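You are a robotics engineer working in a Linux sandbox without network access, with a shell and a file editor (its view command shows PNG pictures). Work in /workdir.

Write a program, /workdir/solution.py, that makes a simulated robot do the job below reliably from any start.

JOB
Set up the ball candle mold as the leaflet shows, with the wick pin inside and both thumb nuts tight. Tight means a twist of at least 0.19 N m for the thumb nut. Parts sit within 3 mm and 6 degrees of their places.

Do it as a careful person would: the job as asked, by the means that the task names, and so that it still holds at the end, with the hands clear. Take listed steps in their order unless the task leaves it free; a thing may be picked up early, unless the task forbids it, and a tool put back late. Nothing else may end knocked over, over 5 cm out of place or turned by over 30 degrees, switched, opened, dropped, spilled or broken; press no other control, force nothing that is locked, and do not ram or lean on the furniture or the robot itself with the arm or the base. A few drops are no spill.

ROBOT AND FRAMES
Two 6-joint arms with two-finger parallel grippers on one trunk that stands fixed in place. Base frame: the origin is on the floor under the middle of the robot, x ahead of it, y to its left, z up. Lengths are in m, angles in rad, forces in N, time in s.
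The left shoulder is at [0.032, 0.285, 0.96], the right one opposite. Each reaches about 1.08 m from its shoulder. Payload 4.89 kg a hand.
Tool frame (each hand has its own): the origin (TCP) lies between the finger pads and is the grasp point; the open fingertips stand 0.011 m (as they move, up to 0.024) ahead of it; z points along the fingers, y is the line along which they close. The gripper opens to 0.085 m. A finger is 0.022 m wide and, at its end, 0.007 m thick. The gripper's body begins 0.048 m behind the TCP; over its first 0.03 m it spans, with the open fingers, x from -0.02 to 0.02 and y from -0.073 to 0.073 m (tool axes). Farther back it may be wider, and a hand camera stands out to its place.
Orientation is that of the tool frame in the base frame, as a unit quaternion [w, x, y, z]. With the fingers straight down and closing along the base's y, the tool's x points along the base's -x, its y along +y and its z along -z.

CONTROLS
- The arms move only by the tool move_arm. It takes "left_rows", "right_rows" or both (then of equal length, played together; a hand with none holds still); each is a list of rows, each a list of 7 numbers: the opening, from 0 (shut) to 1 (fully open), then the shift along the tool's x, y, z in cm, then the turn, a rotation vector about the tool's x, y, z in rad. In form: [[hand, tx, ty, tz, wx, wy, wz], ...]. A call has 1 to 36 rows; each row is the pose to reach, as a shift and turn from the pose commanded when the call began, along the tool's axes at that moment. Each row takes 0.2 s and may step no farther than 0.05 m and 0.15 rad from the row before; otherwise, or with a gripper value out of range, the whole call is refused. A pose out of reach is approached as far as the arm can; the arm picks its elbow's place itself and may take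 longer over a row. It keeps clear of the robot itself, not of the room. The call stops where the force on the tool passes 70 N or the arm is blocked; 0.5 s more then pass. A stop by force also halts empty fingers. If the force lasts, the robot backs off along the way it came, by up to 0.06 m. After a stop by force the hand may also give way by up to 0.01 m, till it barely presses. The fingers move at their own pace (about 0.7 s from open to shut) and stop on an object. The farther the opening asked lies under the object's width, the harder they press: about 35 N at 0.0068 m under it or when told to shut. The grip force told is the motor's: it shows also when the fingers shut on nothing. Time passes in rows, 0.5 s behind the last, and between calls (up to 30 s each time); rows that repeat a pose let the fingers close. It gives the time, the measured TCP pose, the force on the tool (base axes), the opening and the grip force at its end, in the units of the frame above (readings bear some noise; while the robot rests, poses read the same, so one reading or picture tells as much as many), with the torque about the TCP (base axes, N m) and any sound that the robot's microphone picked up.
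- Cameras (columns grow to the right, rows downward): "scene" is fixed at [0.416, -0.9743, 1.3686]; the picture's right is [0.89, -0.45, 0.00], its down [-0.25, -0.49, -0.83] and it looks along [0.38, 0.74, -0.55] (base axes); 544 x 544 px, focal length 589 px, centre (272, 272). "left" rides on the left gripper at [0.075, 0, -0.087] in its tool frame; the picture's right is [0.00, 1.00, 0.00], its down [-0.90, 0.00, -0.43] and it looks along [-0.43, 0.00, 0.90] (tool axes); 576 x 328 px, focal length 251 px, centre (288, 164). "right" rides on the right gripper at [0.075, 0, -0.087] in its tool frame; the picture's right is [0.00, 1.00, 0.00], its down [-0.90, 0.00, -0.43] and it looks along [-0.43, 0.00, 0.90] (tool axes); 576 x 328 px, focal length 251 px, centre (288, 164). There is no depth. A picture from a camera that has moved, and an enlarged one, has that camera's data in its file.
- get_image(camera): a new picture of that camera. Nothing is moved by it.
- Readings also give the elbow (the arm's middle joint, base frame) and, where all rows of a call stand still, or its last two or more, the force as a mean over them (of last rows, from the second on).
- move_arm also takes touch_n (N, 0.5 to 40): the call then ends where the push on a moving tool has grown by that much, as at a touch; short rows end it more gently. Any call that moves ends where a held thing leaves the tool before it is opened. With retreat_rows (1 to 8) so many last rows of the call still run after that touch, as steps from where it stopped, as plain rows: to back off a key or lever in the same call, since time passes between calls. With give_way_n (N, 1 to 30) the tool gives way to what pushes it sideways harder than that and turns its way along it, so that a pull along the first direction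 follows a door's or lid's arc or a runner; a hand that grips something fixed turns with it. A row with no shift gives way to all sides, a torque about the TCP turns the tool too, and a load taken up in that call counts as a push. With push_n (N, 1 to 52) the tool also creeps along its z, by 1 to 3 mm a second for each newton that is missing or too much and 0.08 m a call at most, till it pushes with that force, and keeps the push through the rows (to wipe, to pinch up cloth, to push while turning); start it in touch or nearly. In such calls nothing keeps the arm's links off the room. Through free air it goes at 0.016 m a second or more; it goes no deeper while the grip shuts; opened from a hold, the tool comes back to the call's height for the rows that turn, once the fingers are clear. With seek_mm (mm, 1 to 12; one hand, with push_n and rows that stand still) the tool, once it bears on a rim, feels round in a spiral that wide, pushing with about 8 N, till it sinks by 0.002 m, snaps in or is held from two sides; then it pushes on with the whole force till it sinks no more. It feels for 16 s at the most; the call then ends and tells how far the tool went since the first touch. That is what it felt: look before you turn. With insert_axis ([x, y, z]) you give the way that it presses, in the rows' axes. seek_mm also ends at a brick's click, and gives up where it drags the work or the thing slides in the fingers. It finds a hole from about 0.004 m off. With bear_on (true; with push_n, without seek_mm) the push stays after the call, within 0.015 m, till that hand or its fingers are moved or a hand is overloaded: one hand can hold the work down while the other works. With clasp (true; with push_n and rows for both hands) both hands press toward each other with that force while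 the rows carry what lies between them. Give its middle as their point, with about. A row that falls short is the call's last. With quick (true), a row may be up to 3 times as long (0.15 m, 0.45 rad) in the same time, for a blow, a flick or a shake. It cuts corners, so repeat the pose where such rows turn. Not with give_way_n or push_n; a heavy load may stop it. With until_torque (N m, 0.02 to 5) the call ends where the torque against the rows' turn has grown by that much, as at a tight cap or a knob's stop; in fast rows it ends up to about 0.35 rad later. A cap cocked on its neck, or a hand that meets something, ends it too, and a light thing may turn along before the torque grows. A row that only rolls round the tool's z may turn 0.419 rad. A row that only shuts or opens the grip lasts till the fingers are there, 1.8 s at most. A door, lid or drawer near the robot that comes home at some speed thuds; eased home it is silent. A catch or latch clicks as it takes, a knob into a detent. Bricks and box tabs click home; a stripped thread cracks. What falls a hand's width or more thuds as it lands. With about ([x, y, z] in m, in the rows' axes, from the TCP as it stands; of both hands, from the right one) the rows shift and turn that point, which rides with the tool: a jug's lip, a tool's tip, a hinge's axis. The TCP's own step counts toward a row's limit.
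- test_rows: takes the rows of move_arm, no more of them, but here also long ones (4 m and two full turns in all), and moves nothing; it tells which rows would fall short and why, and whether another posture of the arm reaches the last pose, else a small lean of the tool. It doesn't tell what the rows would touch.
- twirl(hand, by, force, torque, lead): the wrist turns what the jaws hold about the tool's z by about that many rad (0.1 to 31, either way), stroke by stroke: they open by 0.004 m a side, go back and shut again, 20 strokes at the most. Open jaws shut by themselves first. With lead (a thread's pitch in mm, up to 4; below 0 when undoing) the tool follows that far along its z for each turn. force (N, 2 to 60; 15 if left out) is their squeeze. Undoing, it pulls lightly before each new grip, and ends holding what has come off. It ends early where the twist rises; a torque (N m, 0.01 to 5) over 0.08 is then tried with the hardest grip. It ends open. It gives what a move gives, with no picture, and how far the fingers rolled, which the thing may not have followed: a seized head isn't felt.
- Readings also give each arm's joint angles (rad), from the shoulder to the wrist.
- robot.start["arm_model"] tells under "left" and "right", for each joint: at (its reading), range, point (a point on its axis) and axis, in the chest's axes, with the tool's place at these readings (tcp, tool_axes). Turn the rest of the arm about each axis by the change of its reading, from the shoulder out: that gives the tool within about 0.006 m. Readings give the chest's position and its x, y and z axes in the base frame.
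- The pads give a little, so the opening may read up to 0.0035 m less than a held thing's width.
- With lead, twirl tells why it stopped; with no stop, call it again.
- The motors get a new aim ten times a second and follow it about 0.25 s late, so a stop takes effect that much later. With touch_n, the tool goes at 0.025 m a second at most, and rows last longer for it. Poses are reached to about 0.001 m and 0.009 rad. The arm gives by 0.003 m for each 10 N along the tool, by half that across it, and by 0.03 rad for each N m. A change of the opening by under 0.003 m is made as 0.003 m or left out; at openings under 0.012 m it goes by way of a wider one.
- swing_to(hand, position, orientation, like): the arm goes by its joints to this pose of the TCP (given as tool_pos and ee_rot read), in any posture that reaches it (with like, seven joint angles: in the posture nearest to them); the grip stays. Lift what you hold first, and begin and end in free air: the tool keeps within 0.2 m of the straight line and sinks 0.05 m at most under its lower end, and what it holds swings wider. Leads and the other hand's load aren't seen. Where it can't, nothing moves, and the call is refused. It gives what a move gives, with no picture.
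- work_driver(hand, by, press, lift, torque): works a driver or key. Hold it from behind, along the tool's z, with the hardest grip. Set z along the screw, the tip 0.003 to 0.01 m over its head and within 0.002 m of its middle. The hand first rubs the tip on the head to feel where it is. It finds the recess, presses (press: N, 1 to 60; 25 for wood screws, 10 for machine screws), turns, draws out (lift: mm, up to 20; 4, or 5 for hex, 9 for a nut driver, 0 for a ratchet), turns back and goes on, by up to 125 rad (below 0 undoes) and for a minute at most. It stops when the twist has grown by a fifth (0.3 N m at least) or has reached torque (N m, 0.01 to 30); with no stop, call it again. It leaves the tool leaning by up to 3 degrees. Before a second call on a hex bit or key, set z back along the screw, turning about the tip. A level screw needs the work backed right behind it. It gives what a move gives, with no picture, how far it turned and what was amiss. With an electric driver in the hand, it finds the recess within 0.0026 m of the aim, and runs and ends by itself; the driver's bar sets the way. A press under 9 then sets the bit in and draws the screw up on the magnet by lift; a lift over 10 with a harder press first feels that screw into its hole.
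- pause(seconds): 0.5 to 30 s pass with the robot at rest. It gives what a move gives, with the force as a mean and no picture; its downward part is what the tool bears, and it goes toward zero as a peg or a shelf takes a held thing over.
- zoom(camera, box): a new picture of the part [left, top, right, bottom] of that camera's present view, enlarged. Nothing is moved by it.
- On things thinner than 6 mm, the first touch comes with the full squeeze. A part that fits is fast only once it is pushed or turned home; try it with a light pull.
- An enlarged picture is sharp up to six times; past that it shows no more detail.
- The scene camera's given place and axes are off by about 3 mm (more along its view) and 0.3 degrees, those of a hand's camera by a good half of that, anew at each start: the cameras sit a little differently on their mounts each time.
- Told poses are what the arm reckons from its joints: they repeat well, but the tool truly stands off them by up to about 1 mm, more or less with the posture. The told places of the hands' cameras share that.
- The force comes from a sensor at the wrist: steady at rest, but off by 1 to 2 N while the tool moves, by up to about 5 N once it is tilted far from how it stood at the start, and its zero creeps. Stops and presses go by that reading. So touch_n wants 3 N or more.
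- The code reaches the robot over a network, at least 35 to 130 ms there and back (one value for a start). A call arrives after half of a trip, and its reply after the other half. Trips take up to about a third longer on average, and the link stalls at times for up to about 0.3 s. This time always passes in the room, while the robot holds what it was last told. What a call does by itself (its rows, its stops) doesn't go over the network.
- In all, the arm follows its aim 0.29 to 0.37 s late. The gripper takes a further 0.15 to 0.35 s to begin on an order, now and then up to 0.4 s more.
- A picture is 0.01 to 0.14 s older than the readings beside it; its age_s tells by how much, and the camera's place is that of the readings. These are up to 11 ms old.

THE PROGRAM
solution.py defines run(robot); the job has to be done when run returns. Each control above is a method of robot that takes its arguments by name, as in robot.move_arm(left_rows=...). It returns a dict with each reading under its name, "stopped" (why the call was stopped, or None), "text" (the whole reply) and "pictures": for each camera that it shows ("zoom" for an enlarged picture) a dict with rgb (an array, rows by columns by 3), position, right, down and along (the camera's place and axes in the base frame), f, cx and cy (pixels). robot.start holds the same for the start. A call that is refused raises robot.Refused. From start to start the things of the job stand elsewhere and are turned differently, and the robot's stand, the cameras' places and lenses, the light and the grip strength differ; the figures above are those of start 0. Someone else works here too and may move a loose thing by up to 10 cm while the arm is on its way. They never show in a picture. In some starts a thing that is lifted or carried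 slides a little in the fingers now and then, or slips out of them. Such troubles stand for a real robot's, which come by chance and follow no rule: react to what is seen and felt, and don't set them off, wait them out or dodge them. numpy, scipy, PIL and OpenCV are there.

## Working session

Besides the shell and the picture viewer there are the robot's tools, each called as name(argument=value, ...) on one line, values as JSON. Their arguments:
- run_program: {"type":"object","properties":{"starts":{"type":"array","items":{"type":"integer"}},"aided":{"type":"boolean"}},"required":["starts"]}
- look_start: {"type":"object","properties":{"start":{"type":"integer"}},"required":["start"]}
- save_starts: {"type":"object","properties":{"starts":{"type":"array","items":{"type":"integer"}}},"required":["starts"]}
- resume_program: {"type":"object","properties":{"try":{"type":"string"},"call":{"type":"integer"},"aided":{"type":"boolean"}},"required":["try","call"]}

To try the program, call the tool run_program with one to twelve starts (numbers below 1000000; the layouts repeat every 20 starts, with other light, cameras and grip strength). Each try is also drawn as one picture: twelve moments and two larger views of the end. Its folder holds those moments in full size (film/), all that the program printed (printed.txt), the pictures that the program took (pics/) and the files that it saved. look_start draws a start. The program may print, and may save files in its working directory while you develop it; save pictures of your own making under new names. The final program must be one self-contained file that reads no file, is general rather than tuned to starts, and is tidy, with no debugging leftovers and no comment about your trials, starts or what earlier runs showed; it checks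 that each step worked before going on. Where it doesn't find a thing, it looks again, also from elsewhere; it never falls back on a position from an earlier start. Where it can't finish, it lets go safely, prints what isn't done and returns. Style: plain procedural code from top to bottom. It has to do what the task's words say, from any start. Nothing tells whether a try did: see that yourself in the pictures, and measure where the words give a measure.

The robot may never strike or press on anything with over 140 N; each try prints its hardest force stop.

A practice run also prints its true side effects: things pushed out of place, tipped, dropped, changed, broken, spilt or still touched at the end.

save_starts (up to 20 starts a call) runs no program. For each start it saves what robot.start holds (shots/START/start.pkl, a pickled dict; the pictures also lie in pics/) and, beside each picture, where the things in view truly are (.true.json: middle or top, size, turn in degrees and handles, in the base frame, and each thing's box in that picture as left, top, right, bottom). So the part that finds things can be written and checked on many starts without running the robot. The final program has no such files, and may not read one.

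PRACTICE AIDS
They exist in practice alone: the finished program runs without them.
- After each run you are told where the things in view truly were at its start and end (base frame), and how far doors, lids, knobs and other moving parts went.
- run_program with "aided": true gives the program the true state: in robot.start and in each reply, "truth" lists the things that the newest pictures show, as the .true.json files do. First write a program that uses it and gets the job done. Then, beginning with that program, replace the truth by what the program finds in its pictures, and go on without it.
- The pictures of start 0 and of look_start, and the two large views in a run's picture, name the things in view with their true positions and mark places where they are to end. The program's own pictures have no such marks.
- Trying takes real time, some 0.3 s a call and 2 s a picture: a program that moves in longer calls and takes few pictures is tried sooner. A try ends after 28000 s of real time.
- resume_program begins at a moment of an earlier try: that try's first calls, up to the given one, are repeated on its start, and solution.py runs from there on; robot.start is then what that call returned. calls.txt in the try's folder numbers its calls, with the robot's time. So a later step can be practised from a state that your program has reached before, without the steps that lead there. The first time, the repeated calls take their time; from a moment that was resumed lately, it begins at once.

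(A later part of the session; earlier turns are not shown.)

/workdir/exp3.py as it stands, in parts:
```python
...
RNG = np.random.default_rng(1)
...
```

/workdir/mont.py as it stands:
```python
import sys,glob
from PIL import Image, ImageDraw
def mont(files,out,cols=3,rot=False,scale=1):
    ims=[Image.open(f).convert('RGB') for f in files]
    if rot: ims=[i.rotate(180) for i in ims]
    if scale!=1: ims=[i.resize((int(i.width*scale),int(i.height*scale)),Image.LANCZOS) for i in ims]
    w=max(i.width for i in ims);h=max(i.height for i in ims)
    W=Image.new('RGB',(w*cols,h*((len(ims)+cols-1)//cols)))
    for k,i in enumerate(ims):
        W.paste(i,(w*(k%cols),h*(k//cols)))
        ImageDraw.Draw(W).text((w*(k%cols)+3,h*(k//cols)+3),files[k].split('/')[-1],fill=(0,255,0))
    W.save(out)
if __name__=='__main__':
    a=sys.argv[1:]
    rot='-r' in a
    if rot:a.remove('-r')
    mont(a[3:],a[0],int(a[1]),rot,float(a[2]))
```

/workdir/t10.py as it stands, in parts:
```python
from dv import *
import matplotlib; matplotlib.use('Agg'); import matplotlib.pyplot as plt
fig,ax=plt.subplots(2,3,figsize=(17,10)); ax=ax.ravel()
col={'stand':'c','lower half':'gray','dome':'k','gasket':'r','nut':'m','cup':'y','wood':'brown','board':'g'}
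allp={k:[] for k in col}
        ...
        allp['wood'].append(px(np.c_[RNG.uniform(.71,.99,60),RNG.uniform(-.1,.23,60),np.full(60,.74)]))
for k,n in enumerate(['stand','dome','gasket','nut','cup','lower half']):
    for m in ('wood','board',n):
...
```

View /workdir/pics/a.png

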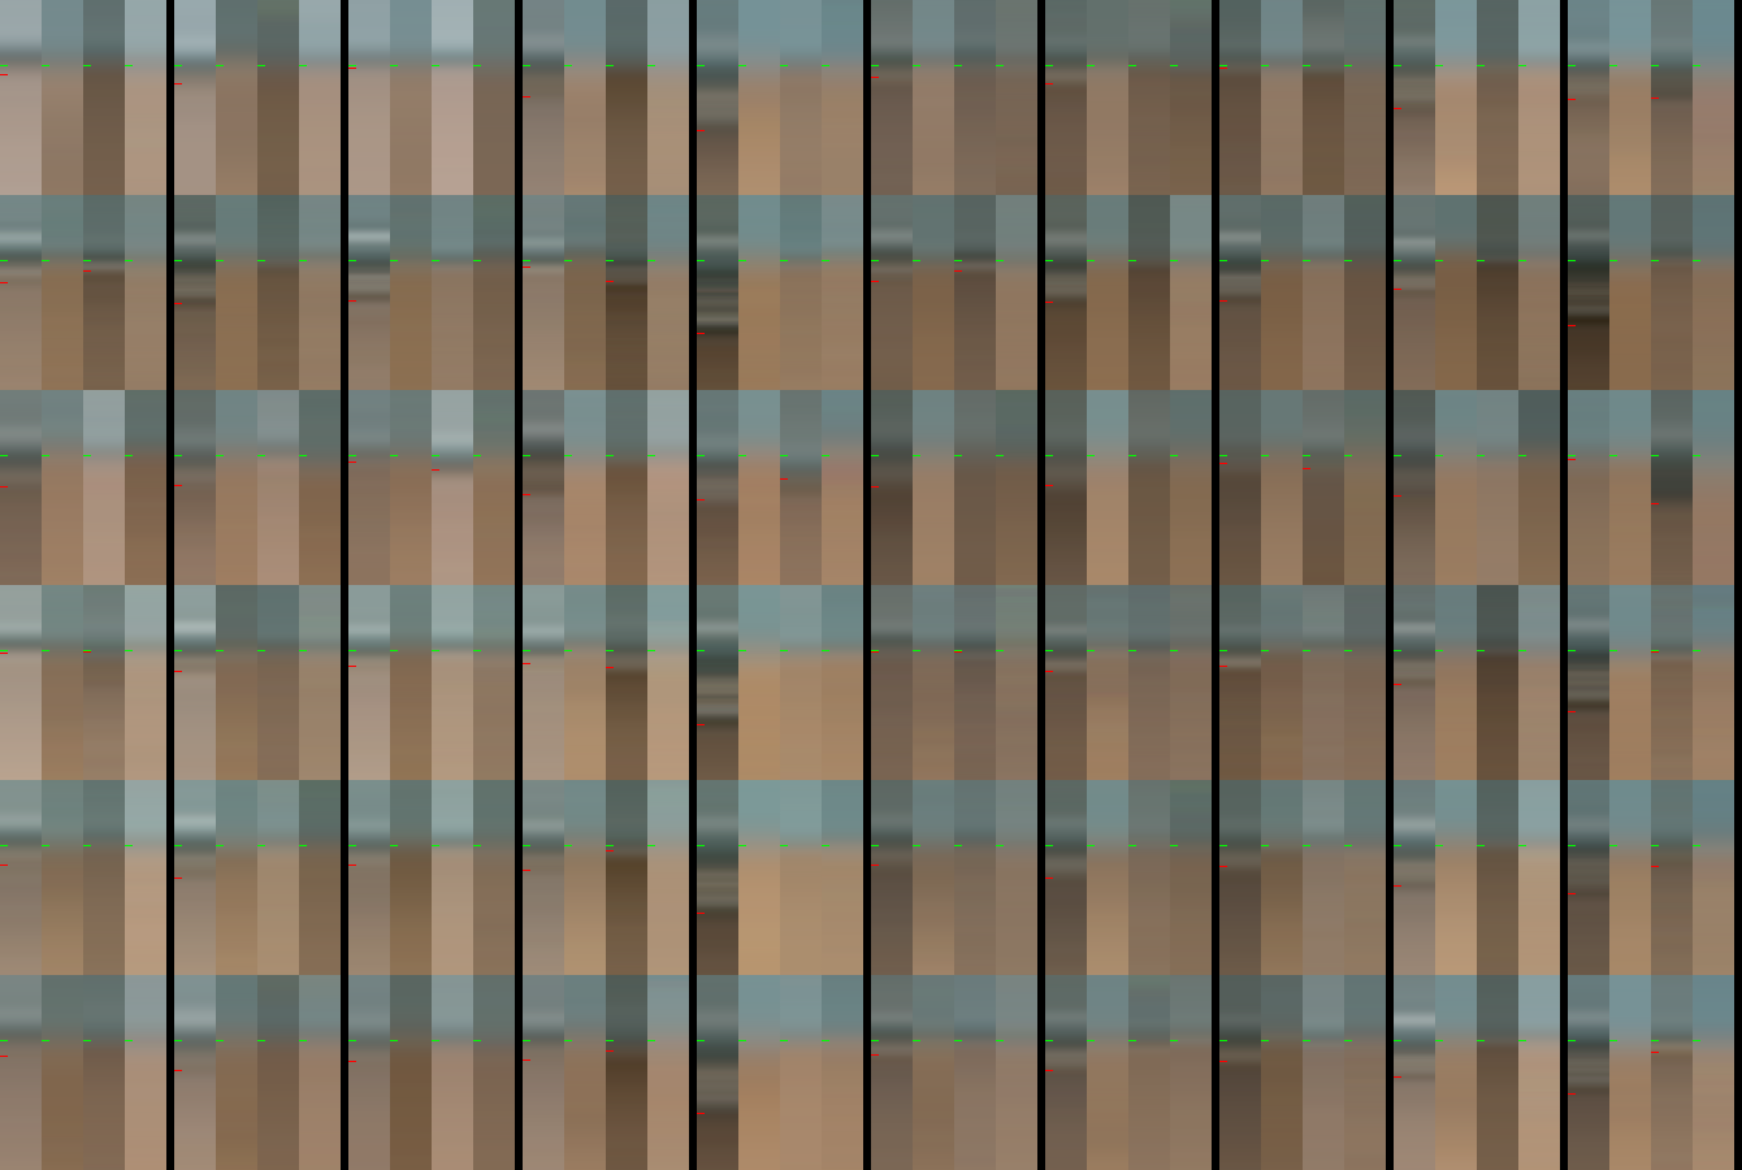

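View /workdir/pics/b.png

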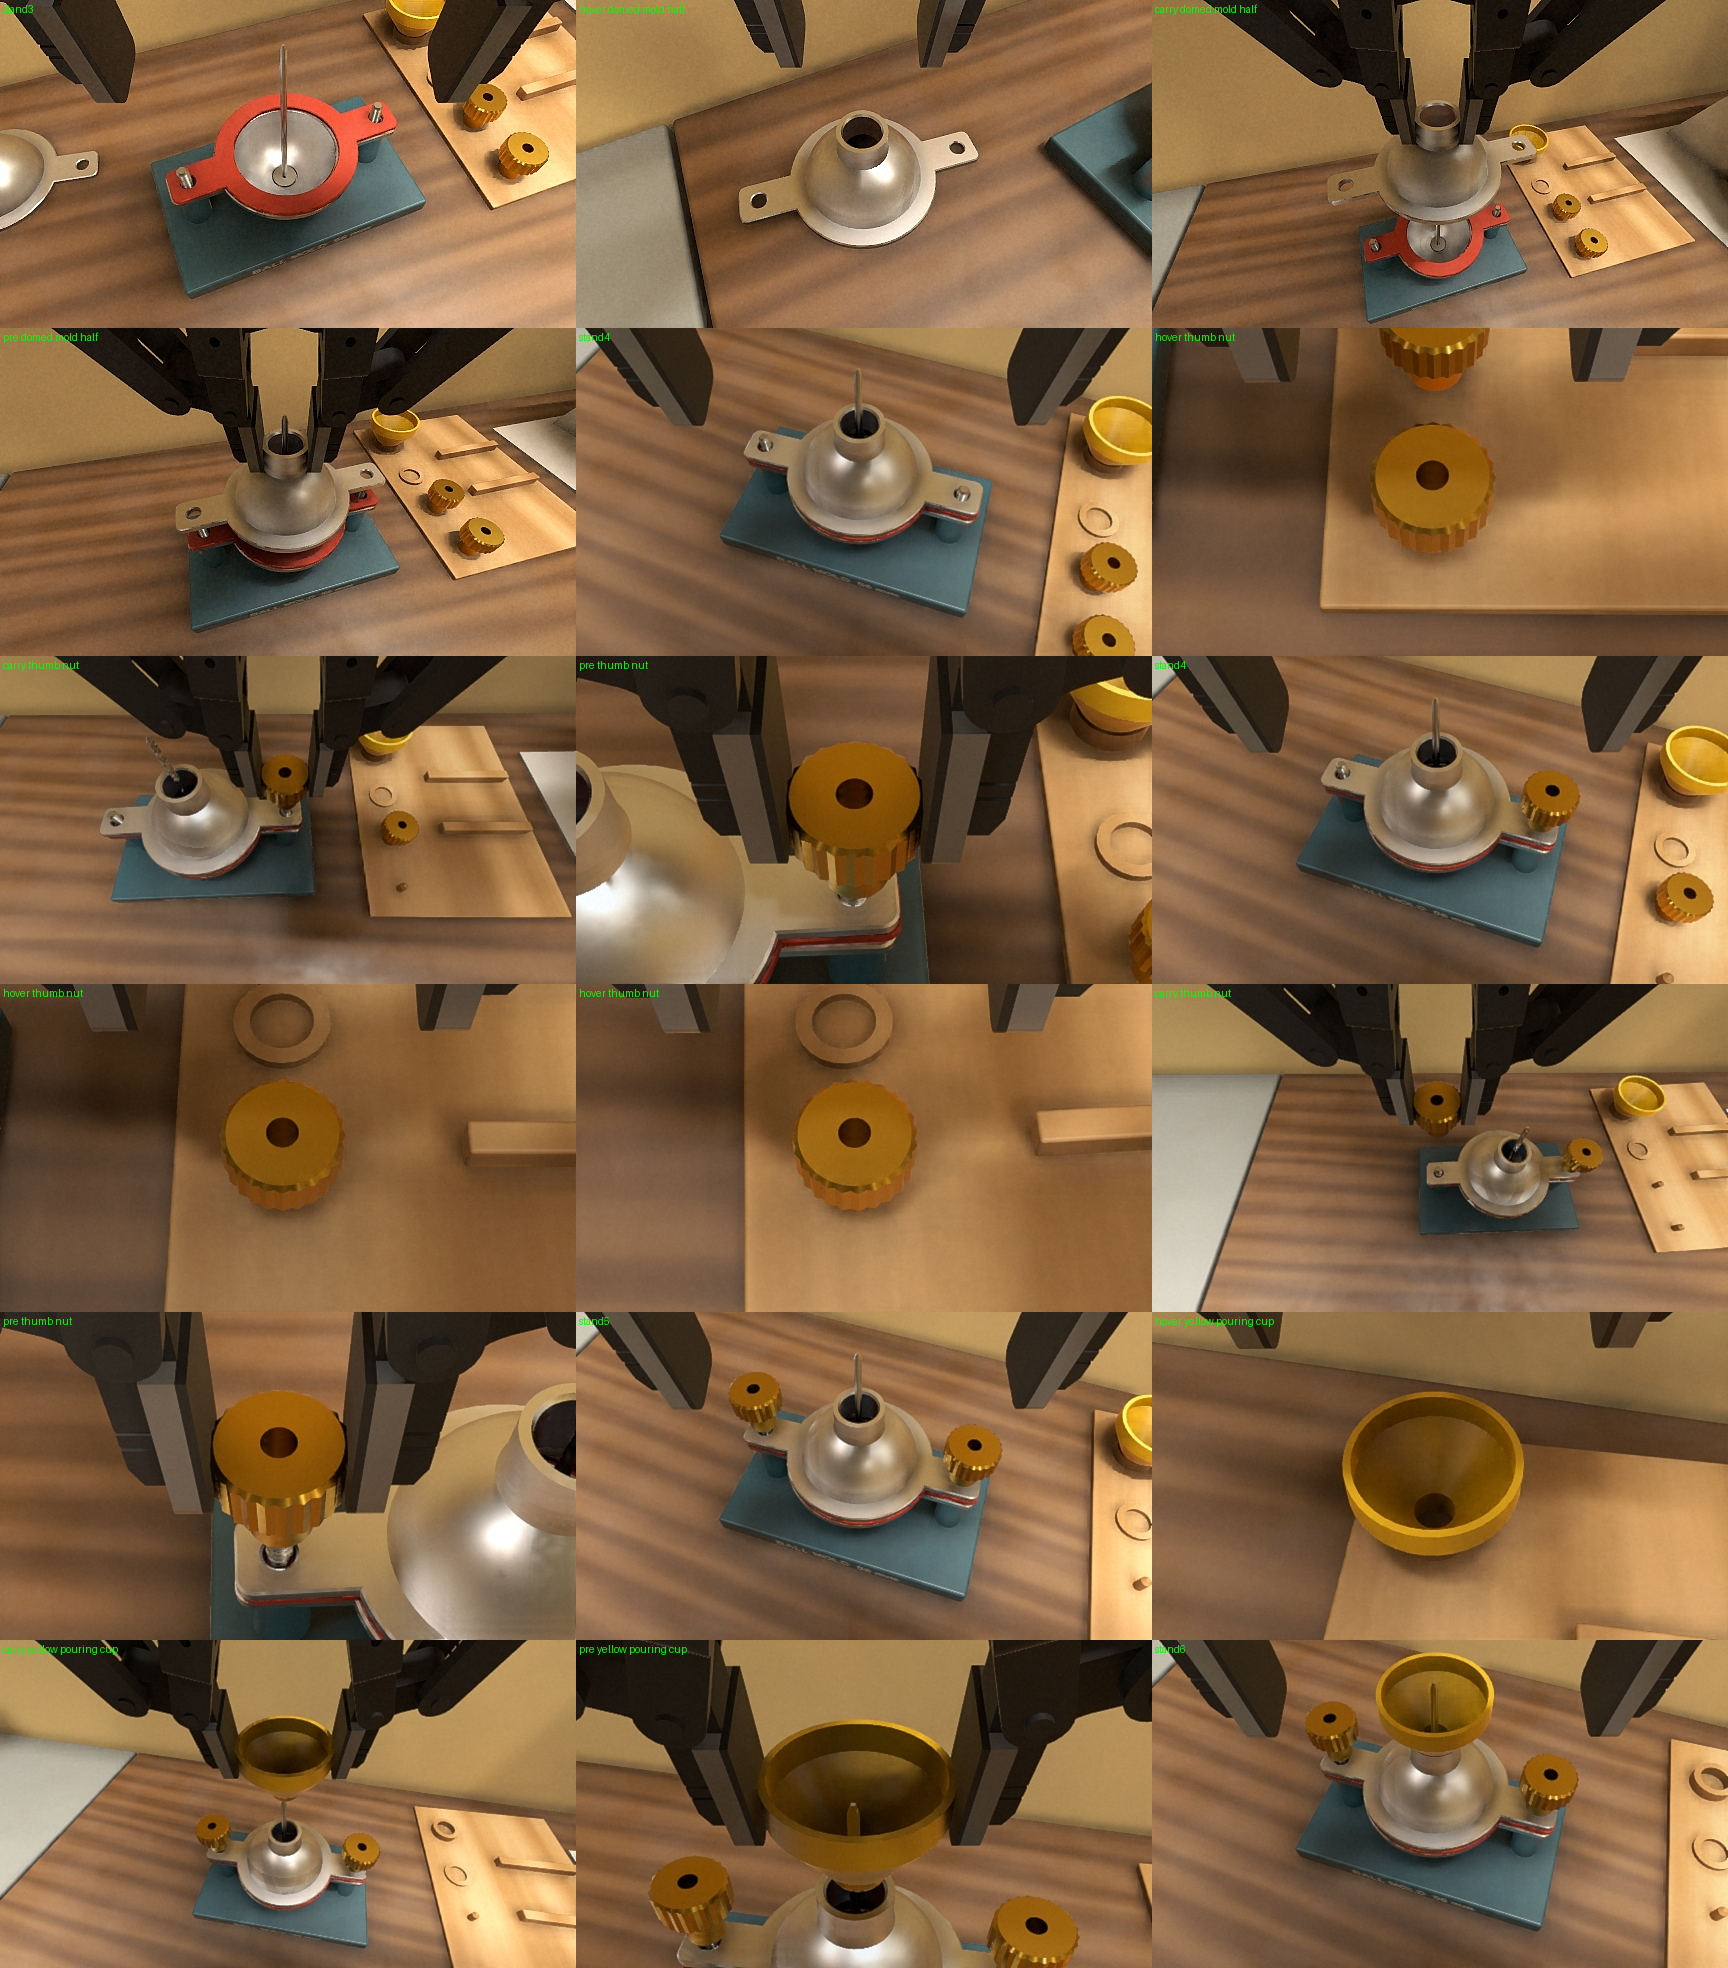

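```bash
cd /workdir && python3 - <<'EOF'
s=open('t10.py').read()
s=s.replace("import matplotlib; matplotlib.use('Agg'); import matplotlib.pyplot as plt\n","").replace("fig,ax=plt.subplots(2,3,figsize=(17,10)); ax=ax.ravel()\n","")
a=s.index("for k,n in enumerate(['stand'"); b=s.index("OFF=")
s=s[:a]+'''im=np.full((900,700,3),255,np.uint8)
for k in np.arange(-.8,1.6,.2): cv2.line(im,(int((k+.8)*300),0),(int((k+.8)*300),900),(220,220,220)); cv2.putText(im,'%.1f'%k,(int((k+.8)*300),12),0,.4,(0,0,0))
for k in np.arange(-.4,2.6,.2): cv2.line(im,(0,int((k+.4)*300)),(700,int((k+.4)*300)),(220,220,220)); cv2.putText(im,'%.1f'%k,(0,int((k+.4)*300)),0,.4,(0,0,0))
C={'stand':(200,200,0),'dome':(0,0,0),'gasket':(0,0,255),'nut':(255,0,255),'cup':(0,200,220),'board':(0,200,0),'wood':(255,80,0)}
for m in C:
    c=np.vstack(allp[m])+4; c=c[RNG.permutation(len(c))[:2000]]
    for x,y in zip(np.log(c[:,0]/c[:,1]),np.log(c[:,1]/c[:,2])): cv2.circle(im,(int((x+.8)*300),int((y+.4)*300)),1,C[m],-1)
cv2.imwrite('pics/a.png',im)
'''+s[b:]
open('t10.py','w').write(s)
EOF
python3 t10.py && python3 mont.py pics/c.png 2 0.8 pics/a.png pics/b.png
```

```text
(no output)
```

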